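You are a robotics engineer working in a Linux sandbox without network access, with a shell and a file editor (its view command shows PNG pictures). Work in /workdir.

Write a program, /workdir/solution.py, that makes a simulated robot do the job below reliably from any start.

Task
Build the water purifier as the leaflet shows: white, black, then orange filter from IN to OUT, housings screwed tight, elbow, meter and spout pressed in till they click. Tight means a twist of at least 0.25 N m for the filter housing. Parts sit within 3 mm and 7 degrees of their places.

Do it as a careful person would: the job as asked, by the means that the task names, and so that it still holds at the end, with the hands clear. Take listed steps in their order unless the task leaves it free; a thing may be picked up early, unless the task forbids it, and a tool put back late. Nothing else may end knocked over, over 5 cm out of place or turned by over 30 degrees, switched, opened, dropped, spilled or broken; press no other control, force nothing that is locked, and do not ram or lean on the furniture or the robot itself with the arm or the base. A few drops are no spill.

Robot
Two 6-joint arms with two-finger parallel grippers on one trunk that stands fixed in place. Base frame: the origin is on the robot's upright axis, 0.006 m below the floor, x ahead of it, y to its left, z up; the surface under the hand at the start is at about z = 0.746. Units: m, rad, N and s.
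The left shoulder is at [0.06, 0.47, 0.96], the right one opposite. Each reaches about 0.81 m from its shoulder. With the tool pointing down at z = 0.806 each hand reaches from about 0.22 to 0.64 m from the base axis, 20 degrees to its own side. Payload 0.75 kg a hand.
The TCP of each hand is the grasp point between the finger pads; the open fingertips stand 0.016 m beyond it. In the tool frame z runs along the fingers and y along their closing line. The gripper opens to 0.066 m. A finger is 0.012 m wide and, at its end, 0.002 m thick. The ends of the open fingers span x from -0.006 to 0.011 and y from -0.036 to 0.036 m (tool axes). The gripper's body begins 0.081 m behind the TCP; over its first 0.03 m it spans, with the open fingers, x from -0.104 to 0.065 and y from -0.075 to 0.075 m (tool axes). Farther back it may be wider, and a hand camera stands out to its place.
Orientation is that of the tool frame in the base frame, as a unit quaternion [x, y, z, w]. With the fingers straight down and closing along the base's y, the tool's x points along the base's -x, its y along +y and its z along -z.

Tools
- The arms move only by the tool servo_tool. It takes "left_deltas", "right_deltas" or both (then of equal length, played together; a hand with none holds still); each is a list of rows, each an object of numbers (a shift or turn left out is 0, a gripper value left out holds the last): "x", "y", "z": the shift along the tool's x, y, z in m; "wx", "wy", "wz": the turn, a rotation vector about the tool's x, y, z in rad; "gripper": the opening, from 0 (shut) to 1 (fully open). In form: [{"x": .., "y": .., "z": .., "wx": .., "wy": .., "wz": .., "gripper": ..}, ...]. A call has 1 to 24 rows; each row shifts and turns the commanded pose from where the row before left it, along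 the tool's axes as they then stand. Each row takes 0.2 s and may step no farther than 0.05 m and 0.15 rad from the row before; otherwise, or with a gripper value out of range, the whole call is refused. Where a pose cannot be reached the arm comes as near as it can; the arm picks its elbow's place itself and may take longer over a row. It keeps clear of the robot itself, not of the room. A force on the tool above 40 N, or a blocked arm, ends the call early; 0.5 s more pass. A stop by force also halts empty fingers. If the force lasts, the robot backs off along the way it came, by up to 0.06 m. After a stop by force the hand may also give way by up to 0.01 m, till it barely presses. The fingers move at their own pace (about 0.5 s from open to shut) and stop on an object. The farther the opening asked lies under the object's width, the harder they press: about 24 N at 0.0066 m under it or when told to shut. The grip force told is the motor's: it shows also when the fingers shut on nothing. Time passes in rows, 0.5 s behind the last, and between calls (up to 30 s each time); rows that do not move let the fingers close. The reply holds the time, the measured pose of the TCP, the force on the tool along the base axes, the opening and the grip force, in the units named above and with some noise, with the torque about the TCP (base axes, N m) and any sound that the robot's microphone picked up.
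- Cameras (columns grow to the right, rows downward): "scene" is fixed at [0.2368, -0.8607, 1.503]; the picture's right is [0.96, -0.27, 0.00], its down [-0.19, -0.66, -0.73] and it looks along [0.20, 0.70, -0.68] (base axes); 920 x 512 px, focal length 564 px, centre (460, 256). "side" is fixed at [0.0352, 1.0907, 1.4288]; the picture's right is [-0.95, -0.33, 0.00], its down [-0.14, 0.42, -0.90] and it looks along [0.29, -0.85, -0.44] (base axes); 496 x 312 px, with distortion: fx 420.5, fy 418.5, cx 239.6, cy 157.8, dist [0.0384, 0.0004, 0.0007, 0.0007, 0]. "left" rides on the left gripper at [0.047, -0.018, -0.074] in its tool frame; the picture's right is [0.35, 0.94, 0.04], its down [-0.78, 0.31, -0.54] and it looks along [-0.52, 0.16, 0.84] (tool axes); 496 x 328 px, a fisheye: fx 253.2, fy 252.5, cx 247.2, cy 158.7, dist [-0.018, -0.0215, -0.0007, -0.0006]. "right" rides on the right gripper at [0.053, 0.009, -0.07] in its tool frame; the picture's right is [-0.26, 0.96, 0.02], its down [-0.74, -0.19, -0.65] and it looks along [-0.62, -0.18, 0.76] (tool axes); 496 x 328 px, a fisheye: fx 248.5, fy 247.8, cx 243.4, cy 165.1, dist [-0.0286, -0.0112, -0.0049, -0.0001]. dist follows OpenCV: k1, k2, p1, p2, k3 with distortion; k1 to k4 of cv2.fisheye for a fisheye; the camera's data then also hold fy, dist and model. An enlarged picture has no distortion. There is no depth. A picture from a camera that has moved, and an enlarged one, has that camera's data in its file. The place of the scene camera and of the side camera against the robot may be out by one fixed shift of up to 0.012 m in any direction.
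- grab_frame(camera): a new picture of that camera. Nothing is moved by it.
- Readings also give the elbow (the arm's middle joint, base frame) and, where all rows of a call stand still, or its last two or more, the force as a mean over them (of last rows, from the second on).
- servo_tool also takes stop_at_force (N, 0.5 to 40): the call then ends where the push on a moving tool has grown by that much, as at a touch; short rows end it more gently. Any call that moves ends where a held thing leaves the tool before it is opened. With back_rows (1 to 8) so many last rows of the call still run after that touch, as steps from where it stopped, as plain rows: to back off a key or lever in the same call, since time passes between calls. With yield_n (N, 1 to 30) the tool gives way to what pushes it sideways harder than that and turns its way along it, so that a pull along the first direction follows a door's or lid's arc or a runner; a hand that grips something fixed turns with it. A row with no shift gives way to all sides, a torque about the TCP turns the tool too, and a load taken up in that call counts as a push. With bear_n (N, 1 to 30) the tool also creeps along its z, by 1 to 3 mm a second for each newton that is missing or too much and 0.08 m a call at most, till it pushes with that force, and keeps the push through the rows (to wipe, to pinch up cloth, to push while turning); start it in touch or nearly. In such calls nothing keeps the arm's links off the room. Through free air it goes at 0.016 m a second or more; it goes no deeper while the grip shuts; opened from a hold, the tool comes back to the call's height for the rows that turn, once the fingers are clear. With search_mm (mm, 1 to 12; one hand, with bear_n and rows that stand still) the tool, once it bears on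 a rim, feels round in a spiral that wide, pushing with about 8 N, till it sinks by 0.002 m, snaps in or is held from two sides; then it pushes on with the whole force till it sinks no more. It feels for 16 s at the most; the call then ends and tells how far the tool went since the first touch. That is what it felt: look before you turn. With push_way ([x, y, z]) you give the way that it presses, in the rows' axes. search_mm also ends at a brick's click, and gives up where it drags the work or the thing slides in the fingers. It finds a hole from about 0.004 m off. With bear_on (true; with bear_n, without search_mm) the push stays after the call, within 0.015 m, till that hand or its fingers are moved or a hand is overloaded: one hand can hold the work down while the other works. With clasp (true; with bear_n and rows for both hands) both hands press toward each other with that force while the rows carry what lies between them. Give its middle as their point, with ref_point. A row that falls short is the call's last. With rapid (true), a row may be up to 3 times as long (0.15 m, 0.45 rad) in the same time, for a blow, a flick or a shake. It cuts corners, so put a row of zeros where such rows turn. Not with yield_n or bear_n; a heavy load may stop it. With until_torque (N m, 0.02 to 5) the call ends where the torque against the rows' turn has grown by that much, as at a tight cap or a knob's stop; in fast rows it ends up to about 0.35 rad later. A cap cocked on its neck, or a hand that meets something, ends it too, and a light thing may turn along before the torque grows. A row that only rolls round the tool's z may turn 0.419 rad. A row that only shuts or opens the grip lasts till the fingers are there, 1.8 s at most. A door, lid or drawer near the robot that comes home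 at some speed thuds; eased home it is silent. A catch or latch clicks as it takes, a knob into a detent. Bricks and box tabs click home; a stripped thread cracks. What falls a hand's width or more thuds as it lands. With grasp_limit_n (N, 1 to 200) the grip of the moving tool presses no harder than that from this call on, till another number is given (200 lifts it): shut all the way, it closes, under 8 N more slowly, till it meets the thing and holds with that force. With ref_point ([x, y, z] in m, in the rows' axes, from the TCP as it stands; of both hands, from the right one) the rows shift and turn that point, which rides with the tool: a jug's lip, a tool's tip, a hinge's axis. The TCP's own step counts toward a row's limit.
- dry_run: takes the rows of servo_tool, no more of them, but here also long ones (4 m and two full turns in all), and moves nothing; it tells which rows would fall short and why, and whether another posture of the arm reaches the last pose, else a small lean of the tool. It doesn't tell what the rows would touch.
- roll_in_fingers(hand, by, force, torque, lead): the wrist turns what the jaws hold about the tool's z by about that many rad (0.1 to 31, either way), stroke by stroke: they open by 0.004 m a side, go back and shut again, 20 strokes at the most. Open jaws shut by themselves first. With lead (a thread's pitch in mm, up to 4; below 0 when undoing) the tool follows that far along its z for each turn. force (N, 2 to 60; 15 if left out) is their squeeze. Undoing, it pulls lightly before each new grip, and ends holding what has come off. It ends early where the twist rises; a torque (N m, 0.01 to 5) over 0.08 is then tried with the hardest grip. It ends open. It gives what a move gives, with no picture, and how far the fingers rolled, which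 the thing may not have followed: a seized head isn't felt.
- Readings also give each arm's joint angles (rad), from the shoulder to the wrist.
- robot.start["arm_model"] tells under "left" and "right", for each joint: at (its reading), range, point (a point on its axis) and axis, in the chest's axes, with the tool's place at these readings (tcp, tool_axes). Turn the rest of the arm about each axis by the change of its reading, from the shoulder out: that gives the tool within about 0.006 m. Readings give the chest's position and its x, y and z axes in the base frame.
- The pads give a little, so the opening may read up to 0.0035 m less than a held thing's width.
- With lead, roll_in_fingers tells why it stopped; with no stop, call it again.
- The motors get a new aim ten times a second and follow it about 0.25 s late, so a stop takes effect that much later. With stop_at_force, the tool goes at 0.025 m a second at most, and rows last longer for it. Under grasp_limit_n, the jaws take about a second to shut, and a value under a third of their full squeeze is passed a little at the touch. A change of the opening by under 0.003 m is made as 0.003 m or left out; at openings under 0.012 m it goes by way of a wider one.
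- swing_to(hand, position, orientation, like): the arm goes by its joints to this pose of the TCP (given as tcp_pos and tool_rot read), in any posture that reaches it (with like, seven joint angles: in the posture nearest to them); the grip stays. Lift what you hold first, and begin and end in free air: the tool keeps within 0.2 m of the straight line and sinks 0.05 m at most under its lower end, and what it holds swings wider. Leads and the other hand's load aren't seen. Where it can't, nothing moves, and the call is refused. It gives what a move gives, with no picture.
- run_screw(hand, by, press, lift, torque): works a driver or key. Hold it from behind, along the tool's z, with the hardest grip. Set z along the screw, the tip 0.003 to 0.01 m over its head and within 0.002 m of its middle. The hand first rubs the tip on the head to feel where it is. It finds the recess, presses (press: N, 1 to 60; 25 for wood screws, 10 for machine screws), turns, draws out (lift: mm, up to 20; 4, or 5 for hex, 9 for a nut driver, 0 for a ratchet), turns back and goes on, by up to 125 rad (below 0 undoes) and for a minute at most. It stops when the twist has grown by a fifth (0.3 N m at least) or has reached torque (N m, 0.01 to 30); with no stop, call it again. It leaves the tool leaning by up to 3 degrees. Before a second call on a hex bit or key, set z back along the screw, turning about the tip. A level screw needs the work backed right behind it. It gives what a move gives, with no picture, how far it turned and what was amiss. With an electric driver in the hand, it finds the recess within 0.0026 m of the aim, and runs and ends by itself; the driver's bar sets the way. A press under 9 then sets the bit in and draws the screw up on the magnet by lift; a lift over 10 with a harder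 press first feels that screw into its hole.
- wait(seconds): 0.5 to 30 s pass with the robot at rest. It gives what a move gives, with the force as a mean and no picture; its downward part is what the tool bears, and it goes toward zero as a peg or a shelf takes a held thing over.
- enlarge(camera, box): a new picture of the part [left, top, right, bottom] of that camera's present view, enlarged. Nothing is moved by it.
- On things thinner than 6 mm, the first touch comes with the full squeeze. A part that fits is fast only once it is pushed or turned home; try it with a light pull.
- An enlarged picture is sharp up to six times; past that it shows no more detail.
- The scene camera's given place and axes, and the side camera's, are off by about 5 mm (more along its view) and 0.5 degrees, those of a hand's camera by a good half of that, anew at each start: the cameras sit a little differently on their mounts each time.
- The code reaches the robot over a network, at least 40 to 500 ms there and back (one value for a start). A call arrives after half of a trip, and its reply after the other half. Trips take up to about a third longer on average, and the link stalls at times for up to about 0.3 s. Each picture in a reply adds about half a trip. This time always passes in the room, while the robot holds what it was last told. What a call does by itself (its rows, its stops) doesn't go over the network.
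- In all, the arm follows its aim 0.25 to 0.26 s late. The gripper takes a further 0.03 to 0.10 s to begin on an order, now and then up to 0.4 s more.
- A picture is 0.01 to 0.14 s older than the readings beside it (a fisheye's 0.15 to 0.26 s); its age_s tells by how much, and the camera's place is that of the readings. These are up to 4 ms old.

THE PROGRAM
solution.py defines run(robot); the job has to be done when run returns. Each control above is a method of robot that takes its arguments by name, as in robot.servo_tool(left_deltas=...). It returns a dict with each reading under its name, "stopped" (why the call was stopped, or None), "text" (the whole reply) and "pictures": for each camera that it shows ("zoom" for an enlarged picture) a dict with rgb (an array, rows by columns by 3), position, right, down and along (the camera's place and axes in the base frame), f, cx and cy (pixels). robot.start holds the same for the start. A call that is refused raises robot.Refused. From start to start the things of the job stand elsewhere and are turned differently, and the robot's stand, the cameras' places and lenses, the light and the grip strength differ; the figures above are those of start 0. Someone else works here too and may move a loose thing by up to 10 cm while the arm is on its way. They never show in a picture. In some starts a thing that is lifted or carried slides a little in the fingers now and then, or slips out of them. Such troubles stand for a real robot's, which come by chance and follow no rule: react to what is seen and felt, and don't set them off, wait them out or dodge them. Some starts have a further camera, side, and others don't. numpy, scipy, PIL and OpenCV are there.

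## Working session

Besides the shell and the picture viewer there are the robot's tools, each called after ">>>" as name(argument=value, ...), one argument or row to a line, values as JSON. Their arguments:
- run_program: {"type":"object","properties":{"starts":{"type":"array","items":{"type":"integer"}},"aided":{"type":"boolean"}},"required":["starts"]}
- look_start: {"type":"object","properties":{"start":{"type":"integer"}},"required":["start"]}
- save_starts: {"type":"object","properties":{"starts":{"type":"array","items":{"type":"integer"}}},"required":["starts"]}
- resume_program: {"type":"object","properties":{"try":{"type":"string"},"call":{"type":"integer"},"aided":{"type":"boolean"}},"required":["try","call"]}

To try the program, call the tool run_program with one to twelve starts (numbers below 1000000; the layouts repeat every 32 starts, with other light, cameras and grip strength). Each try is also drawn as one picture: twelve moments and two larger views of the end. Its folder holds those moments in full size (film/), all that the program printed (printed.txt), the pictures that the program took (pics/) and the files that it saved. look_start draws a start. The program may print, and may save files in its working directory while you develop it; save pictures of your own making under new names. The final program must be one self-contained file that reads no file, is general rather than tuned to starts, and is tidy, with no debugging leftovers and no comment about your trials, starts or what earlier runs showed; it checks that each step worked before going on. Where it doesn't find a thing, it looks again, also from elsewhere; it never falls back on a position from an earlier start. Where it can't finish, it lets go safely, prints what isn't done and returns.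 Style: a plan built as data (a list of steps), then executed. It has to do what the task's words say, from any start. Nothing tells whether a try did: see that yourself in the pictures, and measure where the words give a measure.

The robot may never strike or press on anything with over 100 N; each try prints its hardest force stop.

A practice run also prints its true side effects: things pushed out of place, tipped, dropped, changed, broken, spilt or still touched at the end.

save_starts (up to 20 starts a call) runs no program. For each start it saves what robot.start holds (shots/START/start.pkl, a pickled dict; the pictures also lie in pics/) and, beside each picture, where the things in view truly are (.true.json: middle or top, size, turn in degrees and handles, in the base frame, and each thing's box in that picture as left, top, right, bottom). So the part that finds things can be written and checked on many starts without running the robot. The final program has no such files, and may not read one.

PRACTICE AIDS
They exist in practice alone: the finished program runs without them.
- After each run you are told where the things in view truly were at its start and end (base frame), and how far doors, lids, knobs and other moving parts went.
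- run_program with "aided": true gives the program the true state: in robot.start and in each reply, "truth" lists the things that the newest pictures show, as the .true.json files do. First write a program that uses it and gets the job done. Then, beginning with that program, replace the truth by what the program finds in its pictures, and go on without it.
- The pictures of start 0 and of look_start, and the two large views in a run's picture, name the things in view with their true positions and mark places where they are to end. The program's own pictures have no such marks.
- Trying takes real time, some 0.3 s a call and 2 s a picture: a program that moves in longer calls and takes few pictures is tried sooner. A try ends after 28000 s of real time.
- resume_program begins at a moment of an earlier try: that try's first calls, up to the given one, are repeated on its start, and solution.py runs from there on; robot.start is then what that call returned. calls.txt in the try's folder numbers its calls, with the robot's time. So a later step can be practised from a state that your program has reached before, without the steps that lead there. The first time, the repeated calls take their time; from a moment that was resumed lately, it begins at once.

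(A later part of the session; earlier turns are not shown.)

```bash
cd /workdir && ls && wc -l src/*.py && cat src/j_work.py
```

```text
clean_030.py
clean_040.py
exp
pics
runs
shots
solution.py
src
src_041
start0
tools
v
   127 src/a_geometry.py
   179 src/b_shape.py
   228 src/c_models.py
   260 src/d_view.py
   199 src/e_world.py
   172 src/f_arm.py
   376 src/g_cell.py
   136 src/h_plan.py
   322 src/h_reach.py
   210 src/i_move.py
   441 src/j_work.py
    79 src/k_run.py
  2729 total


# ---------------------------------------------------------------------------------------------------- handling

# How far a part may have slid in the fingers: as a rule, and if it is not seen within that or has missed its place.
SLIDES = [spreads(np.array([shift, 0.3, shift]), np.array([lean, angle, lean]))
          for shift, angle, lean in ((1, 2, 0.3), (5, 10, 3), (15, 15, 5))]
MOST_TRIES_WITH_LOAD = 3


class Handler(Finder):
    """Takes parts and puts them somewhere."""

    def miss(self, thing, words):
        if thing.parent is self.cell.table:
            thing.blanks.append(thing.middle)
        thing.lose()
        raise Trouble(words)

    def check_up(self, things):
        """Sees from afar that the loose ones of the parts are where they are thought to be."""
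        self.park_both()
        for thing in things:
            if thing in self.cell.loose and not thing.missed_here:
                verdicts = self.cell.watch(thing, self.cell.fixed_cameras)
                if verdicts and not any(verdicts):
                    self.miss(thing, f"the {thing.name} is not where it was")

    def confirm(self, leg):
        """Sees, from just above it, that the part is still where it was."""
        cell, thing = self.cell, leg.thing
        before, loose = thing.pose @ leg.hold.frame, thing.parent is cell.table
        doubt = rest_doubt(thing.kind, thing.local, 3, 4 if thing.local[2, 2] < 0.9 else 0.3)
        thing.loosen_about(thing.shape.bounds[0], doubt)
        verdicts = cell.watch(thing, [leg.arm.side])
        decisive = verdicts and loose and not thing.missed_here
        if not (any(verdicts) or decisive):
            verdicts = cell.watch(thing, cell.fixed_cameras)
        if not any(verdicts) and (verdicts or loose):
            self.miss(thing, f"the {thing.name} is not where it was")
        if norm((thing.pose @ leg.hold.frame - before)[:3, 3]) > 8 * MM:
            raise Trouble(f"the {thing.name} needs another hold")

    def close_on(self, leg):
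        """Shuts the fingers, and checks by their opening that the part is between them."""
        self.set_opening(leg.arm, 0)
        if not max(leg.hold.width - 4 * MM, 2 * MM) < leg.arm.opening < leg.hold.width + 3 * MM:
            self.miss(leg.thing, f"the fingers missed the {leg.thing.name}")

    def approach(self, leg):
        """Brings the open fingers round the part."""
        thing, arm, opening = leg.thing, leg.arm, opening_for(leg.hold.width)
        way = way_back(thing, thing.pose, thing.pose @ leg.hold.frame)
        arm.shunned.append(thing.pose @ leg.hold.frame)
        self.set_opening(arm, opening)
        self.travel(arm, arm.posture(shifted(thing.pose @ leg.hold.frame, way)))
        self.confirm(leg)
        arm.work, arm.way_out = thing, (opening, way)
        for back in [back for back in (0.1, 0.028, 0.012, 0.004, 0) if back < norm(way)]:
            self.glide(arm, shifted(thing.pose @ leg.hold.frame, back * unit(way)))
            if back == 0.028:
                self.confirm(leg)
        arm.shunned.pop()

    def take(self, leg):
        thing, arm = leg.thing, leg.arm
        self.approach(leg)
        arm.shunned.append(arm.hand.pose)
        self.close_on(leg)
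        thing.hand_over(arm.hand)
        thing.local = shifted(thing.local, -apply(thing.local, leg.hold.frame[:3, 3])[1] * Y)
        thing.loosen_about(leg.hold.frame[:3, 3], spreads(0, 0.8))
        arm.load, arm.tries_with_load, thing.taken_from = thing, 0, thing.pose
        if not leg.stop.holds(thing):
            self.lift(arm)
        arm.shunned.pop()

    def see_load(self, arm, cameras, others=()):
        """Sees how the part sits in the fingers, where it may have slid; tells whether no camera denies it."""
        thing = arm.load
        radius = max(0.06, thing.shape.bounds[1] + 0.02) if others else None
        for doubt in SLIDES[1:] if arm.tries_with_load > 1 else SLIDES:
            thing.loosen_about(inverse(thing.local)[:3, 3], doubt)
            verdicts = self.cell.watch(thing, cameras, others, radius)
            if any(verdicts) or not verdicts:
                return True
        thing.set(arm.hand, thing.local, SLIDES[0])
        return False

    def lift(self, arm):
        """Raises the part straight out of what it stands in."""
        thing = arm.load
        if thing.depth:
            start = arm.hand.pose
            self.draw(arm, start, Z, thing.depth - MM, 9 * MM, 12)
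            self.glide(arm, shifted(start, (thing.depth + HOVER) * Z))
            thing.depth = 0
            self.see_load(arm, [arm.side])

    def aim(self, leg, height):
        """The frame of the hand that holds the part so high over the leg's stop."""
        return shifted(leg.stop.pose, height * Z) @ inverse(leg.thing.local)

    def line_up(self, leg, entry):
        """Brings the part to just above a height at which it enters something, by what the cameras show of both."""
        cell, arm, base, before = self.cell, leg.arm, leg.stop.base, leg.thing.local
        self.glide(arm, self.aim(leg, entry + 0.012))
        if base is cell.table:
            self.see_load(arm, [arm.side])
        else:
            cell.manifold.loosen(spreads(np.array([0.3, 0.3, 0]), 0.1 * Z))
            cell.see(cell.panorama(arm.side), cell.manifold)
            if base is not cell.manifold:
                base.loosen(spreads(0, np.array([0.7, 0.7, 0])))
            if not self.see_load(arm, cell.fixed_cameras + [arm.side], [base]) and len(leg.thing.blanks) < 2:
                leg.thing.blanks.append(leg.thing.middle)
                arm.tries_with_load = MOST_TRIES_WITH_LOAD
                raise Trouble(f"the {leg.thing.name} is not seen in the fingers")
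        if step_size(self.aim(leg, 0), leg.stop.pose @ inverse(before)) > 0.6:
            raise Trouble(f"the {leg.thing.name} slid in the fingers")
        for height in (0.008, 0.005, 0.002):
            self.glide(arm, self.aim(leg, entry + height))

    def lowest(self, leg):
        """The least height over the stop to which the hand has room to go; a pushed part may slide in the fingers."""
        thing, arm, stop = leg.thing, leg.arm, leg.stop
        balls = np.vstack([finger_balls(arm.opening), finger_balls(opening_for(leg.hold.width)), arm.body])
        heights, radii = np.arange(3, -26 if stop.push else -3.1, -0.5) * MM, balls[:, 3]
        middles = apply(self.aim(leg, 0), balls[:, :3]) + heights[:, None, None] * Z
        free = clearances(self.cell, middles, radii, [thing]).min(1) > (-2.5 if stop.push else 0.3) * MM
        free &= (heights > -3.1 * MM) | (gaps_to(thing.shape, stop.pose, middles, radii)[:, radii > 0].min(1) > 0)
        return heights[max(np.cumprod(free).sum() - 1, 0)]

    def sink(self, leg):
        """Lowers the part till it rests; where it sticks, the push grows as far as is safe there."""
        thing, arm, stop, lowest = leg.thing, leg.arm, leg.stop, self.lowest(leg)
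        thing.depth, push, trim = max(stop.entries[0], SOCKET_DEPTH), 0, np.zeros(3)
        for _ in range(24):
            before = stop.offset(thing)[2]
            aim = self.aim(leg, before - 2 * MM if push else max(before - 4 * MM, lowest))
            stopped = self.glide(arm, shifted(aim, trim), push)["stopped"]
            trim, height = trimmed(trim, stop.offset(thing) * (1, 1, 0), 3 * MM), stop.offset(thing)[2]
            if stopped or thing.clicked or height < lowest + 0.7 * MM:
                break
            if before - height < MM:
                limit = stop.push if height < 3 * MM else np.clip(stop.push, 6, np.inf if stop.holds(thing) else 12)
                if push >= limit:
                    break
                push = min(push + 6, limit)
        arrived = stop.holds(thing) if stop.entries[-1] else height < 4 * MM
        if push:
            self.glide(arm, self.aim(leg, height), 0)
        if not arrived:
            raise Trouble(f"the {thing.name} did not go down into its place")

    def let_go(self, leg):
        """Opens the fingers and backs off; the part is taken to stay as it was held."""
        thing, arm = leg.thing, leg.arm
        thing.hand_over(leg.stop.base)
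        arm.load, arm.way_out = None, (opening_for(leg.hold.width), way_back(thing, thing.pose, arm.hand.pose))
        self.back_off(arm)

    def put(self, leg):
        """Brings the held part to the leg's stop; if it stands in that already, it is only turned and pushed."""
        thing, arm, stop = leg.thing, leg.arm, leg.stop
        arm.shunned.append(self.aim(leg, 0))
        hand = inverse(thing.local)
        turning = free_turn(self.cell, arm, thing, hand, arm.opening, stop) if stop.holds(thing) else None
        if turning is not None:
            self.follow(arm, turning, 0)
        else:
            self.lift(arm)
            self.travel(arm, arm.posture(self.aim(leg, stop.entries[0] + HOVER)))
            for entry in stop.entries:
                thing.depth = stop.entries[0] - entry
                self.line_up(leg, entry)
        self.sink(leg)
        arm.shunned.pop()
        self.let_go(leg)

    def leave_load(self, arm):
        """Opens the fingers and backs off; the part will have to be looked for."""
        thing, arm.load = arm.load, None
        arm.way_out = opening_for(arm.opening + MM), way_back(thing, thing.pose, arm.hand.pose)
        thing.lose()
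        self.back_off(arm)

    def see_left(self, leg):
        """Sees whether the part stayed where it was let go."""
        self.see_at(leg.thing, leg.stop.base, leg.stop.local)

    def put_down(self, arm):
        """Gets rid of the held part: on a free spot if that can be, else on whatever it comes to rest on below."""
        thing, arm.tries_with_load = arm.load, max(arm.tries_with_load, MOST_TRIES_WITH_LOAD) + 1
        leg = arm.tries_with_load <= MOST_TRIES_WITH_LOAD + 1 and resting_leg(self.cell, thing)
        if leg:
            self.put(leg)
            return self.see_left(leg)
        for _ in range(60):
            before = arm.hand.pose
            if self.glide(arm, shifted(before, -7 * MM * Z), 0)["stopped"] or (before - arm.hand.pose)[2, 3] < 2 * MM:
                break
        return self.leave_load(arm)

    def make_room(self, things, choose):
        """Moves away one of the fewest neighbours without which choose would give a leg for the parts."""
        cell = self.cell
        for count, thing in itertools.product((1, 2, 4), things):
            others = sorted((other for other in cell.loose if other is not thing),
                            key=lambda other: norm(other.middle - thing.middle))
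            for some in itertools.combinations(others[:4], count):
                with cell.without(some):
                    freed = choose([thing])
                for other in some if freed else ():
                    if clearing_leg(cell, other, thing):
                        return self.see_left(self.carry([other], lambda held: clearing_leg(cell, held[0], thing)))
        raise OutOfReach(f"no hand can bring the {things[0].name} to its place")

    def settle_others(self, things):
        """Puts down any other part that is still held, and finds any that got lost."""
        for other in self.cell.things:
            if other not in things and self.cell.arm_with(other):
                self.put_down(self.cell.arm_with(other))
            if other not in things and not other.parent and other.last_seen is not None and not self.locate(other):
                other.last_seen = None

    def carry(self, things, choose):
        """Does the leg that choose gives for the parts, and gives it back.

        Where the leg ends is chosen anew once it is seen how the part really sits in the fingers."""
        self.settle_others(things)
        arm = next(filter(None, map(self.cell.arm_with, things)), None)
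        if not arm:
            leg = choose(things)
            if not leg:
                self.check_up(things)
                self.make_room(things, choose)
                raise Trouble(f"the {things[0].name} was hemmed in")
            self.take(leg)
            arm = leg.arm
        leg = arm.tries_with_load < MOST_TRIES_WITH_LOAD and choose([arm.load])
        if not leg:
            self.put_down(arm)
            raise Trouble(f"the {things[0].name} needs another hold")
        arm.tries_with_load += 1
        self.put(leg)
        return leg

    def free_hands(self):
        for arm in self.cell.arms.values():
            self.back_off(arm)

    def withdraw(self):
        """Puts down what is still held, and takes both hands away."""
        for arm in self.cell.arms.values():
            if arm.load:
                self.put_down(arm)
        self.park_both()


# ---------------------------------------------------------------------------------------------------- building

SCREW_PUSH, FIRM_PUSH = 4, 30
SEATED_TORQUE, TIGHT_READING = 0.35, 0.5
MOST_TURN, STROKE_RESERVE = 2000 * DEG, 15 * DEG


class Seat(namedtuple("Seat", "part base foot yaw entries release push")):
    """Where a part belongs on a base: its foot (mm) and yaw (degrees), the heights at which the foot meets something
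    on the way down, the height at which the part is let go, and the hardest push (N) that it gets."""

    @property
    def home(self):
        return pose(np.array(self.foot) * MM, turn(self.yaw * DEG * Z))

    @property
    def loosely(self):
        """The seat of a fitting that is only stood in its port."""
        return self._replace(release=self.entries[0] - LOOSE_DEPTH / MM, push=0)

    def stop(self, cell):
        return Stop(cell.named(self.base)[0], shifted(self.home, (self.release - self.foot[2]) * MM * Z),
                    tuple((entry - self.release) * MM for entry in self.entries), self.push)

    def has(self, thing, height=1.8 * MM, angle=6 * DEG):
        """Whether the part was seen in the seat, at most so high over its home and so far turned."""
        off = inverse(self.home) @ thing.local
        yaw = 0 if thing.kind.round else abs(yaw_of(off[:3, 0]))
        return (isinstance(thing.parent, Thing) and thing.parent.name == self.base and norm(off[:2, 3]) < 2.5 * MM
                and off[2, 3] < height and max(angle_between(off[:3, 2], Z), yaw) < angle)

    def takes(self, thing):
        """Whether the part may go home now. A click locks a fitting's turn, so that has to be seen right before."""
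        return thing.kind.round or (self.has(thing, 7 * MM, 20 * DEG) and not thing.clicked)


class Builder(Handler):
    """Fits the parts."""

    def find_again(self, thing, seat):
        """Looks for a lost part, first in the seat if it was last seen over that; an insert is hidden there."""
        goal = seat.stop(self.cell)
        over = thing.last_seen is not None and norm((thing.last_seen - goal.pose[:3, 3])[:2]) < thing.shape.bounds[1]
        guess = (goal.base, seat.home) if over and thing.kind.round and seat.part not in INSERTS else None
        if not self.locate(thing, guess):
            if not (over and seat.part in INSERTS):
                raise Trouble(f"the {thing.name} was not found")
            thing.set(goal.base, seat.home, SEAT_DOUBT)
        if goal.holds(thing) and thing.parent is not goal.base:
            if not self.see_at(thing, goal.base, inverse(goal.base.pose) @ thing.pose):
                raise Trouble(f"the {thing.name} was not found")
        if thing.parent is goal.base:
            thing.depth = max(goal.entries[0], SOCKET_DEPTH)

    def bring(self, seat, is_there):
        """Carries a part to the seat, leg by leg, till it is seen to be there; gives the part."""
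        cell, goal = self.cell, seat.stop(self.cell)
        for _ in range(7):
            things = [thing for thing in cell.named(seat.part) if not thing.fitted]
            for thing in things:
                if not thing.parent:
                    self.find_again(thing, seat)
                if is_there(thing):
                    return thing
            things = [thing for thing in things if cell.arm_with(thing) or goal.holds(thing)] or things
            stop = goal if seat.takes(things[0]) else seat.loosely.stop(cell)
            leg = self.carry(things, lambda some: next_leg(cell, some, stop)[1])
            if leg.last and seat.part in INSERTS:
                leg.thing.set(goal.base, seat.home, SEAT_DOUBT)
            elif not (leg.last and seat.part == "ring" and self.see_at(leg.thing, goal.base, seat.home)):
                self.see_left(leg)
        raise Trouble(f"the {seat.part} did not get home")

    def set_aside(self, seats):
        """Moves the parts that would be out of reach behind the manifold once those before them stand on it."""
        cell, homes, foreseen = self.cell, {"manifold": pose()}, []
        for i, seat in enumerate(seats):
            goal = seat.stop(cell)
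            goal = goal._replace(base=cell.manifold, local=homes[seat.base] @ goal.local)
            if all(later.part != seat.part for later in seats[i + 1:]):
                for thing in cell.named(seat.part):
                    if not thing.parent and thing.last_seen is not None:
                        self.locate(thing)
                    if cell.arm_with(thing) or (thing in cell.loose and better_early(cell, thing, goal, foreseen)):
                        with contextlib.suppress(OutOfReach):
                            self.see_left(self.carry([thing], lambda some: early_leg(cell, some[0], goal, foreseen)[1]))
            homes[seat.part] = homes[seat.base] @ seat.home
            foreseen.append((KINDS[seat.part].shape, cell.manifold.pose @ homes[seat.part]))

    def stand_loosely(self, seat, barring):
        """Stands a fitting loosely in its port now, if the part of the other seat would bar its way there later."""
        cell, goal = self.cell, seat.stop(self.cell)
        thing, foreseen = cell.named(seat.part)[0], [(KINDS[barring.part].shape, barring.stop(cell).pose)]
        leg = thing in cell.loose and next_leg(cell, [thing], goal, foreseen)[1]
        if not (leg and leg.last):
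            self.bring(seat, lambda fitting: fitting.parent is goal.base and goal.holds(fitting))

    def place(self, seat):
        self.bring(seat, seat.has).fitted = True

    def press_in(self, seat):
        """Presses a plug in, and harder if it stands proud; with each try a little more of that is let pass.

        If it seems to lie too deep, its lower rim has been taken for its upper one, and it is sought higher up."""
        heights = iter((1.4 * MM, 1.9 * MM))

        def is_home(plug):
            if seat.has(plug, -2.5 * MM) and not self.see_at(plug, plug.parent, shifted(seat.home, 6 * MM * Z)):
                raise Trouble("the plug is not seen in its filter")
            return seat.has(plug, 6 * MM) and seat.has(plug, next(heights, 2.3 * MM))

        self.bring(seat, lambda plug: seat.has(plug, 6 * MM))
        self.bring(seat._replace(push=FIRM_PUSH), is_home).fitted = True

    def straighten(self, seat):
        """Sets a seated part upright if it leans; with each try a little more of a lean is let pass."""
        thing, angles = self.cell.named(seat.part)[0], itertools.count(1.2 * DEG, 0.5 * DEG)
        thing.fitted = False
        if thing.parent is self.cell.manifold:
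            self.see_at(thing, thing.parent, thing.local)
        with contextlib.suppress(OutOfReach):
            self.bring(seat, lambda part: seat.has(part, angle=next(angles)))
        thing.fitted = seat.has(thing)
        if not thing.fitted:
            raise Trouble(f"the {thing.name} cannot be set upright")

    def click_in(self, seat):
        """Presses a fitting in till it clicks, or till it is seen right down after several hard pushes."""
        looks = itertools.count()
        self.bring(seat, lambda thing: seat.has(thing) if thing.clicked
                   else next(looks) > 4 and seat.has(thing, 0.5 * MM)).fitted = True

    def swivel(self, leg, start, end, push=None, **options):
        """Turns the hand clockwise about the axis of the part, from one angle past the leg's hold to another."""
        place, angles = leg.thing.pose, np.linspace(start, end, 2 + int(abs(end - start) / (7.5 * DEG)))[1:]
        hands = place @ frames(np.zeros(3), spin(2, -angles)) @ leg.hold.frame
        if push is not None:
            hands[:, 2, 3] = leg.arm.hand.pose[2, 3]
        reply = self.follow(leg.arm, leg.arm.posture(hands), push, **options)
        lag = yaw_of((inverse(place) @ leg.arm.hand.pose @ inverse(hands[-1]) @ place)[:3, 0])
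        return reply, end - lag

    def tighten(self, leg, angle):
        """Goes on in small steps from where the twist began to grow; tells whether the housing then is tight."""
        for start in angle + np.arange(3) * 6 * DEG:
            reply, _ = self.swivel(leg, start, start + 6 * DEG, SCREW_PUSH)
            if reply[f"{leg.arm.side}_wrist_torque"][2] > TIGHT_READING:
                return True
        return False

    def screw_down(self, leg, stroke):
        """Turns the housing, stroke by stroke, till it is tight."""
        for _ in range(int(MOST_TURN / stroke)):
            self.close_on(leg)
            reply, angle = self.swivel(leg, 0, stroke, SCREW_PUSH, until_torque=SEATED_TORQUE)
            seated = "torque" in (reply["stopped"] or "") or reply[f"{leg.arm.side}_wrist_torque"][2] > SEATED_TORQUE
            if seated and self.tighten(leg, angle):
                return
            self.glide(leg.arm, leg.arm.hand.pose, 0)
            if not self.open_to(leg.arm, FULL_OPENING):
                leg.arm.shunned.append(leg.arm.hand.pose)
                raise Trouble("the fingers have no room to open")
            self.swivel(leg, angle, 0)
        raise Trouble("the housing did not get tight")

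    def screw_on(self, seat):
        """Puts a housing on its thread and screws it down. The hand keeps to the height of the thread's start, and
        has room to sink from there."""
        cell = self.cell
        thing = self.bring(seat, lambda housing: seat.has(housing, 9 * MM))
        thing.set(cell.manifold, seat.home, spreads(np.array([0.5, 0.5, 3]), 0.3))
        leg, span = longest_stroke(cell, thing)
        thing.local = shifted(seat.home, 3 * MM * Z)
        self.approach(leg)
        leg.arm.shunned.append(leg.arm.hand.pose)
        thing.local = shifted(thing.local, (seat.release * MM - thing.local[2, 3]) * Z)
        self.screw_down(leg, max(span - STROKE_RESERVE, 0.7 * span))
        self.back_off(leg.arm)
        thing.fitted = self.see_at(thing, cell.manifold, seat.home) and seat.has(thing)
        if not thing.fitted:
            raise Trouble("the housing is not down on its ring")
```

```bash
cd /workdir && cat src/h_reach.py && cat src/k_run.py && cat exp/spout.py
```

```text
# ---------------------------------------------------------------------------------------------- grasps and relays

# The hand's frame in the part's frame, the part's width between the fingers, and how much the hold is disliked.
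Hold = namedtuple("Hold", "frame width cost")
# One carry: the part, the arm, its hold, where the part is let go, and whether that is its goal.
Leg = namedtuple("Leg", "thing arm hold stop last")


class Stop(namedtuple("Stop", "base local entries push", defaults=((0.0,), 0))):
    """A part's pose on a frame where it is taken or let go, the heights over that at which it enters or meets
    something, and the hardest push that it gets there."""

    @property
    def pose(self):
        return self.base.pose @ self.local

    def offset(self, thing):
        return thing.pose[:3, 3] - self.pose[:3, 3]

    def holds(self, thing):
        """Whether the part has entered what takes it here."""
        offset, entry = self.offset(thing), self.entries[-1]
        return entry > 0 and norm(offset[:2]) < 5 * MM and offset[2] < min(entry - 2.5 * MM, 7 * MM)


AZIMUTHS = frames(np.zeros(3), spin(2, np.arange(0, 360, 10) * DEG))
BACKING = 0.06
HOVER = 0.018
LEG_COST = 2.0
# The ports in which a fitting may stand loosely for a new hold, and how deep it then stands.
RELAY_PORTS = {"elbow": ("IN",), "spout": ("OUT", "METER")}
LOOSE_DEPTH = 0.014
PORT_INSERTS = {"IN": "strainer", "OUT": "restrictor"}


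def opening_for(width):
    return min(width + 14 * MM, 3 * width, FULL_OPENING)


def way_back(thing, place, hand):
    """The shift by which open fingers leave a part at that place: up past its top, as far as that keeps it between
    them; but from the spout, whose arch may be in that way, they draw straight back."""
    if thing.name == "spout":
        return -0.11 * hand[..., :3, 2]
    closing, top = hand[..., :3, 1], apply(place, thing.shape.skin)[:, 2].max()
    length = np.maximum(top + 0.022 - hand[..., 2:3, 3], BACKING)
    return length * unit(Z - closing * closing[..., 2:] - 0.01 * hand[..., :3, 2])


def hand_on(grip, closing, approach):
    """The hand's frame on a part that it holds at the grip."""
    rotation, tip = np.c_[cross(closing, approach), closing, approach], FINGER[0, 2]
    origin = grip.point - rotation @ (3.45 - 0.08 * grip.bite, 0, tip - grip.bite)
    if grip.floor is not None and approach[2] < -0.45:
        pad = origin + np.array([(x, 0, tip - back) for back in range(12)
                                 for x in np.linspace(-1.55 - 0.365 * back, 8.45 + 0.2 * back, 11)]) @ rotation.T
        rise = max(grip.floor - pad[:, 2].min(), 0) * Z
        touching = pad[np.abs((pad + rise - grip.point)[:, 2]) < 1.5]
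        origin = origin + rise + (grip.point - touching.mean(0)) * (1, 1, 0)
    return pose(origin * MM, rotation)


@functools.cache
def holds_of(name):
    """The ways to hold a part; those of a round one stand for every turn about its axis."""
    kind, holds = KINDS[name], []
    tilts = np.arange(0 if kind.round else -170, 181, 5 if len(kind.grips) == 1 else 10) * DEG

    def gap(hand, balls):
        return (kind.shape.distance(apply(hand, balls[:, :3])) - balls[:, 3]).min()

    for grip in kind.grips:
        ways = [Y] if kind.round else [turn(angle * DEG * Z) @ X for angle in range(0, 180, 15)]
        wide, shut = np.vstack([finger_balls(opening_for(grip.width * MM)), BODY * MM]), finger_balls(grip.width * MM)
        for closing, tilt, flip in itertools.product(ways if grip.closing is None else [grip.closing], tilts, (1, -1)):
            frame = hand_on(grip, flip * closing, turn(closing * tilt) @ -Z)
            if gap(frame, wide) > 2.5 * MM and gap(frame, shut) > -1.5 * MM:
                holds.append(Hold(frame, grip.width * MM, grip.cost + 0.25 * min(tilt ** 2, 1.2)))
    return holds


def posture_costs(arm, thing, stop, hands):
    """The strain of taking or leaving a part at the stop with the hand at each of these frames. A round part that is
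    held in the stop already is best left as it is turned."""
    backs, lifts = hands.copy(), hands.copy()
    backs[..., :3, 3] += way_back(thing, stop.pose, hands)
    lifts[..., 2, 3] += stop.entries[0] + HOVER
    q = arm.posture(np.stack([hands, backs, lifts]))
    slanted = np.abs(hands[..., 2, 1])
    mishaps = sum((step_size(hands, shunned) < 3) * (np.linalg.norm((hands - shunned)[..., 3], axis=-1) < 0.015)
                  for shunned in arm.shunned)
    turns = np.abs(q[0] - arm.q).max(-1) * (arm.load is thing and thing.kind.round and stop.holds(thing))
    return np.where((np.ptp(q, axis=0).max(-1) < 1.3) & (hands[..., 2, 2] < 0.05) & (slanted < 0.75),
                    strain(q).max(0) + strain(q[0]) + 2 * slanted ** 2 + 0.7 * mishaps ** 2 + 0.5 * turns, np.inf)


def room_costs(cell, arm, thing, place, hands, width, foreseen):
    """How tight it is for the hand to come to each of these frames and leave: by the part itself, and by all else."""
    backs = way_back(thing, place, hands)
    shares = np.linspace(0, 1, 12 if thing.name == "spout" else 4) ** 1.3
    ways = np.repeat(hands[:, None], len(shares), axis=1)
    ways[..., :3, 3] += backs[:, None] * shares[:, None]
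    q, opening = arm.posture(ways), opening_for(width)
    own = gaps_to(thing.shape, place, *arm.balls(q, opening)).min((1, 2)) / (opening - width) * 2
    middles, radii = arm.balls(q, opening, finger_balls(width)[::2, :3])
    gaps = np.min([clearances(cell, middles, radii, [thing])]
                  + [gaps_to(*obstacle, middles, radii) for obstacle in foreseen], axis=0)
    tips, body = gaps[..., radii == 0].min((1, 2)), gaps[..., radii > 0].min((1, 2))
    costs = (0.6 * ramp(-tips, -4 * MM, 0) ** 2 + 3 * ramp(-tips, 0.5 * MM, 2.5 * MM)
             + 1.5 * ramp(-body, -0.02, 0) ** 2 + 3 * ramp(-body, -2 * MM, MM))
    return (np.where(own > 0.3, 3 * ramp(-own, -0.8, 0) ** 2, np.inf),
            np.where((tips > -2.5 * MM) & (body > -MM), costs, np.inf))


def rolling_cost(arm, place, hold):
    """How apt a tube in its port is to roll between the pads. It rolls as it slides through them, and as the arm gives
    way aslant to the first pad that touches; to a push square to its plane, the arm gives way straight."""
    outward = unit((place[:3, 3] - SHOULDERS[arm.side]) * (1, 1, 0))
    return 2 * hold.cost + 8 * (outward @ (place @ hold.frame)[:3, 1]) ** 2


def overhung(cell, thing):
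    """Whether a loose part would be knocked from below as this one is lifted."""
    points = apply(thing.pose, thing.shape.skin) + np.linspace(0.015, 0.075, 7)[:, None, None] * Z
    return any(gaps_to(other.shape, other.pose, points, np.zeros(1)).min() < -2 * MM
               for other in cell.loose if other is not thing)


def free_spots(cell, thing, rest, apart, count):
    """Spots on the table, in its frame, with room for the part in that resting pose."""
    low, high, sides = cell.ground.min_bound, cell.ground.max_bound, cell.ground.equations
    spots = np.stack(np.meshgrid(*(np.arange(a, b, 0.02) for a, b in zip(low, high)), [0]), -1).reshape(-1, 3)
    spots = spots[(spots[:, :2] @ sides[:, :2].T + sides[:, 2]).max(1) < -0.01]
    radius = np.linalg.norm(apply(rest, thing.shape.skin)[:, :2], axis=1).max()
    columns = apply(cell.table.pose, spots[:, None] + np.array([0.004, 0.02, 0.06])[:, None] * Z)
    room = np.min([gaps_to(other.shape, other.pose, columns, np.array(radius)).min(1)
                   for other in cell.known if other is not thing], axis=0)
    room = np.minimum(room, 0.035) - 0.01 * np.linalg.norm(spots - (0.4, 0, 0), axis=1)
    return list(spots[peaks(spots, room, apart, count, 0.008)])


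def table_stops(cell, thing):
    """Where the part may be put down on the table, in each way that suits it; an upset one also on its side."""
    stops, upset = [], thing.toppled_at(thing.pose) or (thing.kind.round and thing.pose[2, 2] < -0.5)
    for down in (X, -Z) if upset else thing.kind.relays:
        rest = resting(thing.shape, down)
        if thing.kind.round and abs(down[2]) == 1:
            stops += [Stop(cell.table, shifted(rest, spot)) for spot in free_spots(cell, thing, rest, 0.05, 60)]
        else:
            stops += [Stop(cell.table, pose(spot) @ spun @ rest)
                      for spot in free_spots(cell, thing, rest, 0.09, 24) for spun in AZIMUTHS[::3]]
    return stops


def port_stops(cell, thing, later=False):
    """Where a fitting may stand loosely: in its ports, if they are free and have their inserts, now or later."""
    ports = [port for port in RELAY_PORTS.get(thing.name, ())
             if later or all(insert.fitted for insert in cell.named(PORT_INSERTS.get(port)))]
    feet = [np.array(PORTS[port]) * MM - LOOSE_DEPTH * Z for port in ports]
    others = [inverse(cell.manifold.pose) @ other.pose
              for other in cell.known if other.name in FITTINGS and other is not thing]
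    return [Stop(cell.manifold, pose(foot) @ spun, (LOOSE_DEPTH,)) for foot in feet for spun in AZIMUTHS[::3]
            if all(norm(other[:3, 3] - foot) > 0.01 for other in others)]


def ledge_stops(cell, thing):
    """Where a round part may stand for a moment on the manifold."""
    spots = [apply(cell.manifold.local, np.array([-0.064, y, 0])) for y in (-0.07, -0.045, -0.02)]
    return [Stop(cell.table, pose(spot)) for spot in spots if thing.kind.round
            and all(norm(other.local[:2, 3] - spot[:2]) > 0.09 for other in cell.loose if other is not thing)]


class Carries:
    """The cheapest chain of carries that takes a part to the first of the stops, by way of the others if need be.

    The room for the hand is checked only where a chain needs it. Foreseen obstacles are pairs of a shape and its
    pose; with early, the part goes to a relay now, before they are there. A toppled part is stood up first."""

    def __init__(self, cell, thing, stops, foreseen=(), early=False):
        self.cell, self.thing, self.foreseen, self.early = cell, thing, foreseen, early
        self.stops = [Stop(thing.parent, thing.local, (thing.depth,))] + stops
        bearer = cell.arm_with(thing)
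        holds = holds_of(thing.name) + ([Hold(inverse(thing.local), bearer.opening + MM, 2)] if bearer else [])
        self.options = [(arm, hold) for arm in cell.arms.values() for hold in holds]
        self.azimuths = AZIMUTHS if thing.kind.round else AZIMUTHS[:1]
        self.costs = np.full((len(self.stops), len(self.options), len(self.azimuths)), np.inf, np.float32)
        self.checked = np.zeros(self.costs.shape[:2], bool)
        turned = self.azimuths @ np.array([hold.frame for hold in holds])[:, None]
        dislikes = np.array([hold.cost for hold in holds])[:, None] + np.zeros(turned.shape[:2])
        for i, stop in enumerate(self.stops):
            hands = stop.pose @ turned
            lows = hands[..., 2, 3] + (hands[..., 2, :3] @ (BODY[:, :3] * MM).T - BODY[:, 3] * MM).min(-1)
            for costs, arm in zip(np.split(self.costs[i], 2), cell.arms.values()):
                wrists = hands[..., :3, 3] - HAND_LENGTH * hands[..., :3, 2] - SHOULDERS[arm.side]
                fine = (lows > cell.table.pose[2, 3]) & ((wrists ** 2).sum(-1) < 0.61 ** 2) & (hands[..., 2, 2] < 0.05)
                costs[fine] = posture_costs(arm, thing, stop, hands[fine]) + (dislikes[fine] + LEG_COST) / 2
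        self.held = (1 + HANDS.index(bearer.side)) * len(holds) - 1 if bearer else None
        if bearer:
            self.costs[0], self.checked[0] = np.inf, True
            self.costs[0, self.held, 0] = 0
        elif overhung(cell, thing):
            self.costs[0] = np.inf
        self.least = self.costs.min(2)
        places = [thing.taken_from if bearer else thing.pose] + [stop.pose for stop in stops]
        self.last_leg_costs = np.array([4 * LEG_COST * thing.toppled_at(place) for place in places])
        self.last_leg_costs[0] += np.inf if early else 0

    def check(self, i, k):
        (arm, hold), place, fine = self.options[k], self.stops[i].pose, np.isfinite(self.costs[i, k])
        own, others = room_costs(self.cell, arm, self.thing, place, place @ self.azimuths[fine] @ hold.frame,
                                 hold.width, () if self.early and i == 0 else self.foreseen)
        self.costs[i, k, fine] += others if k == self.held else others + own
        if i == 1 and not self.thing.kind.round and self.stops[1].holds(self.thing):
            self.costs[1, k] += free_turn(self.cell, arm, self.thing, hold.frame, hold.width, self.stops[1]) is None
            self.costs[1, k] += rolling_cost(arm, place, hold) if self.thing.name == "spout" else 0
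        self.least[i, k], self.checked[i, k] = self.costs[i, k].min(), True

    def chain(self):
        """The cost of the cheapest chain, and its carries, each as (from, option, to)."""
        totals, trail = np.where(np.arange(len(self.stops)) == 0, 0, np.inf), {}
        for count in range(4):
            taken = totals[:, None] + self.least
            taken[0 if count else 1:2] = np.inf
            left, taken_last = taken.min(0) + self.least, taken + self.last_leg_costs[:, None]
            left[1:2] = taken_last.min(0) + self.least[1:2]
            for i in np.flatnonzero(left.min(1) < totals):
                k = left[i].argmin()
                totals[i], trail[i] = left[i, k], ((taken_last if i == 1 else taken)[:, k].argmin(), k, i)
        carries = [trail[1]] if 1 in trail else []
        while carries and carries[0][0] != 0:
            carries.insert(0, trail[carries[0][0]])
        return totals[1], carries

    def best(self):
        """The cost of the cheapest chain that has room, and its first leg."""
        for _ in range(2000):
            cost, carries = self.chain()
            if not carries:
                break
            unchecked = {(i, k) for start, k, end in carries for i in (start, end) if not self.checked[i, k]}
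            for i, k in unchecked:
                self.check(i, k)
            if not unchecked:
                start, k, end = carries[0]
                (arm, hold), stop = self.options[k], self.stops[end]
                taken, left = (self.azimuths[self.costs[i, k].argmin()] for i in (start, end))
                return cost, Leg(self.thing, arm, hold._replace(frame=taken @ hold.frame),
                                 stop._replace(local=stop.local @ left @ inverse(taken)), end == 1)
        return np.inf, None


def cheapest(choices):
    return min((carries.best() for carries in choices), key=lambda plan: plan[0], default=(np.inf, None))


def next_leg(cell, things, goal, foreseen=()):
    """The cost of bringing the handiest of the parts to the goal, and the first leg of that."""
    cost, leg = cheapest(Carries(cell, thing, [goal], foreseen) for thing in things)
    if cost < 2 * LEG_COST + 0.3:
        return cost, leg
    relays = [table_stops(cell, thing) + ledge_stops(cell, thing) + port_stops(cell, thing, bool(foreseen))
              for thing in things]
    return cheapest(Carries(cell, thing, [goal] + stops, foreseen) for thing, stops in zip(things, relays))


def early_leg(cell, thing, goal, foreseen):
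    """The cost of bringing the part to the goal if it is first set aside on the table, and that first leg."""
    return Carries(cell, thing, [goal] + table_stops(cell, thing), foreseen, early=True).best()


def better_early(cell, thing, goal, foreseen):
    """Whether the foreseen obstacles would make the part much harder to fetch than it is now."""
    if all(norm((place[:3, 3] - thing.middle)[:2]) > 0.25 for _, place in foreseen):
        return False
    with cell.without([other for other in cell.loose if other is not thing]):
        late = next_leg(cell, [thing], goal, foreseen)[0]
        return late > 2 * LEG_COST + 1 and early_leg(cell, thing, goal, foreseen)[0] + 1 < late


def clearing_leg(cell, thing, wanted):
    """The leg, if any, that takes a part out of the way of the wanted one: to a spare port, or else to the table."""
    stops = [stop for stop in table_stops(cell, thing) if norm((stop.pose[:3, 3] - wanted.middle)[:2]) > 0.2]
    stops.sort(key=lambda stop: step_size(stop.pose, thing.pose) + stop.pose[0, 3] / 0.03)
    for some in (port_stops(cell, thing) if wanted.name != "meter" else [], stops[:12], stops[12:80]):
        leg = cheapest(Carries(cell, thing, [stop]) for stop in some)[1]
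        if leg:
            return leg._replace(last=False)
    return None


def resting_leg(cell, thing):
    """The leg, if any, that puts a held part down on the nearest free spot, with the least turn that lets it rest."""
    down = -thing.pose[2, :3]
    spun = turn(yaw_of(down) * Z) if thing.kind.round else np.eye(3)
    for way in sorted((spun @ way for way in thing.kind.downs), key=lambda way: angle_between(way, down)):
        rest = resting(thing.shape, way)
        rest = pose(rotation=thing.pose[:3, :3] @ turn_onto(unit(way), down) @ rest[:3, :3].T) @ rest
        for spot in sorted(free_spots(cell, thing, rest, 0.05, 60), key=lambda spot: norm((spot - thing.middle)[:2])):
            leg = Carries(cell, thing, [Stop(cell.table, shifted(rest, spot))]).best()[1]
            if leg:
                return leg._replace(last=False)
    return None


def longest_stroke(cell, thing):
    """The leg whose hold can turn an upright part farthest clockwise from where it takes it, and that angle."""
    carries, best, best_worth = Carries(cell, thing, []), None, 0
    for k in np.flatnonzero(np.isfinite(carries.costs[0]).sum(1) > 2):
        carries.check(0, k)
        (arm, hold), costs = carries.options[k], carries.costs[0, k] - LEG_COST / 2
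        q = arm.posture(thing.pose @ AZIMUTHS @ hold.frame)
        smooth = np.abs(q - np.roll(q, 1, axis=0)).max(1) < 0.5
        for first, count in itertools.product(range(len(AZIMUTHS)), range(2, 19)):
            passed = np.arange(first, first - count - 1, -1)
            worth = smooth[passed[:-1]].all() * (count - 1.7) / (1.5 + hold.cost + costs[passed].max())
            if worth > best_worth:
                taken = hold._replace(frame=AZIMUTHS[first] @ hold.frame)
                best, best_worth = (Leg(thing, arm, taken, carries.stops[0], False), count * 10 * DEG), worth
    if not best:
        raise Trouble(f"no room to turn the {thing.name}")
    return best


# ---------------------------------------------------------------------------------------------------- the plan

Step = namedtuple("Step", "words action arguments", defaults=((),))


def on_boss(part, colour, height, entries, release, push):
    return Seat(part, "manifold", (0, BOSSES[colour], height), 0, entries, release, push)


def in_port(part, port, yaw, depth, release_depth, push):
    x, y, top = PORTS[port]
    return Seat(part, "manifold", (x, y, top - depth), yaw, (top,), top - release_depth, push)


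RING_STEPS = [Step(f"lay a ring round the {colour} filter's boss", Builder.place,
                   [on_boss("ring", colour, 0, (17,), 17, 0)]) for colour in BOSSES]
FILTER_STEPS = [Step(f"set the {colour} filter on its spigot", Builder.place,
                     [on_boss(f"{colour} filter", colour, 16, (32,), 16, 12)]) for colour in BOSSES]
PLUG_STEPS = [Step(f"push a plug into the {colour} filter", Builder.press_in,
                   [Seat("plug", f"{colour} filter", (0, 0, 86.5), 0, (95,), 86.5, 24)]) for colour in BOSSES]
MIDDLE_FIRST = ("black", "white", "orange")
UPRIGHT_STEPS = [Step(f"see that the {colour} filter stands upright", Builder.straighten,
                      [on_boss(f"{colour} filter", colour, 16, (32,), 16, 6)]) for colour in MIDDLE_FIRST]
HOUSING_STEPS = [Step(f"screw a housing tight over the {colour} filter", Builder.screw_on,
                      [on_boss("housing", colour, 5, (120, 16), 11, SCREW_PUSH)]) for colour in MIDDLE_FIRST]
PORT_STEPS = [
    Step("put the strainer into IN", Builder.place, [in_port("strainer", "IN", 0, 38, 7, 0)]),
    Step("put the restrictor into OUT", Builder.place, [in_port("restrictor", "OUT", 0, 38, 7, 0)]),
    Step("click the elbow into IN", Builder.click_in, [in_port("elbow", "IN", 90, 17, 17, FIRM_PUSH)]),
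    Step("click the meter into its port", Builder.click_in, [in_port("meter", "METER", 0, 17, 17, FIRM_PUSH)]),
    Step("click the spout into OUT", Builder.click_in, [in_port("spout", "OUT", 180, 17, 17, FIRM_PUSH)]),
]
SPOUT_AHEAD = Step("bring the spout over early if the meter would bar its way", Builder.stand_loosely,
                   [PORT_STEPS[4].arguments[0].loosely, PORT_STEPS[3].arguments[0]])
SEATS = [step.arguments[0] for step in FILTER_STEPS + PLUG_STEPS + HOUSING_STEPS + PORT_STEPS]
SET_ASIDE = Step("set aside the parts that would get out of reach", Builder.set_aside, [SEATS])
WITHDRAW = Step("take the hands away", Builder.withdraw)
PLAN = [
    Step("look over the table", Builder.survey),
    *(Step(f"learn the errors of the {side} arm", Builder.calibrate, [side]) for side in HANDS),
    Step("find the remaining parts", Builder.find_the_rest),
    *RING_STEPS,
    SET_ASIDE,
    *FILTER_STEPS,
    *PLUG_STEPS,
    SET_ASIDE,
    *itertools.chain(*zip(UPRIGHT_STEPS, HOUSING_STEPS)),
    *PORT_STEPS[:3],
    SPOUT_AHEAD,
    *PORT_STEPS[3:],
    WITHDRAW,
]
ATTEMPTS = 12


def attempt(builder, step):
    """Does the step, again after each mishap; gives the last mishap if it could not be done."""
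    mishap = None
    for _ in range(ATTEMPTS):
        try:
            builder.free_hands()
            step.action(builder, *step.arguments)
            return None
        except Exception as trouble:
            mishap = trouble
    return mishap


def run(robot):
    builder = Builder(robot)
    for done, step in enumerate(PLAN):
        mishap = attempt(builder, step)
        if mishap:
            attempt(builder, WITHDRAW)
            print(f"Stopped, because {mishap}. Not done: {'; '.join(step.words for step in PLAN[done:-1])}.")
            return
    print("The purifier is built.")
ATTEMPTS=5
def gauge(w,arm,tag):
    c=w.cell; t=c.named('spout')[0]; out=[]
    for name in [arm.side]:
        v=c.photo(name,t.middle,t.shape.bounds[1]+.015)
        if not v: continue
        back=inverse(v.camera.pose); exp=back@c.manifold.pose@DEV.ref; sp=both(back[:3,:3])
        scr=c.screens_for(v.camera,t,exp)
        f=v.find(t.shape,exp,sp@spreads(np.array([.7,.7,1]),np.array([1,1,5]))@sp.T,scr)
        if f:
            p=inverse(c.manifold.pose)@v.camera.pose@f.pose; h=inverse(arm.hand.pose)@v.camera.pose@f.pose
            nose=apply(p,np.array([.0498,0,.08]))-apply(p,np.array([0,0,.08]))
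            out+=[name,'e%.2f'%f.edge_share,np.r_[p[:3,3]/MM,np.arcsin(p[:2,2])/DEG,yaw_of(-nose)/DEG],'inhand %.1f'%(yaw_of(h[:3,0])/DEG),'hand %.1f'%(yaw_of((inverse(c.manifold.pose)@arm.hand.pose)[:3,1])/DEG)]
            overlay(v,t.shape,[exp,f.pose],scr,'%d %s'%(DEV.calls,tag))
    dlog('GAUGE',tag,*out)
def final(leg): return leg.thing.name=='spout' and leg.stop.push and leg.stop.holds(leg.thing)
@patch(Handler,'close_on')
def _(old,w,leg):
    if final(leg): DEV.ref=leg.thing.local.copy(); gauge(w,leg.arm,'open')
    old(w,leg)
    if final(leg): gauge(w,leg.arm,'shut')
@patch(Handler,'sink')
def _(old,w,leg):
    if final(leg): gauge(w,leg.arm,'turned')
    old(w,leg)
    if final(leg): gauge(w,leg.arm,'sunk')
@patch(Mover,'open_to')
def _(old,w,arm,o):
    r=old(w,arm,o)
    if arm.work and arm.work.name=='spout' and arm.work.clicked: gauge(w,arm,'opened')
    return r
def unfit(w,yaw):
    c=w.cell; t=c.named('spout')[0]; t.fitted=False
    if not t.parent and not w.locate(t): raise Trouble('spout gone')
    if not c.arm_with(t) and norm((t.pose[:3,3]-apply(c.manifold.pose,np.array(PORTS['OUT'])*MM))[:2])>.01: return
    stops=[Stop(c.manifold,pose(np.array(PORTS['METER'])*MM-LOOSE_DEPTH*Z,turn((yaw+k*40*DEG)*Z)),(LOOSE_DEPTH,)) for k in range(9)]
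    def choose(some):
        return next(filter(None,(Carries(c,t,[s]).best()[1] for s in stops)),None)
    w.see_left(w.carry([t],choose))
def run(robot):
    w=run_steps(robot,PLAN[:4],final=False); c=w.cell
    c.named('restrictor')[0].fitted=True
    for s in HOUSING_STEPS:
        g=Thing(c.estimate,'housing'); g.set(c.manifold,s.arguments[0].home,spreads(0,0)); g.fitted=True; c.things.append(g)
    r=np.random.default_rng(); steps=[PORT_STEPS[4]]
    for i in range(4): steps+=[Step('unfit',unfit,[r.uniform(0,7)]),PORT_STEPS[4]]
    run_steps(robot,steps,w,first=4)
```

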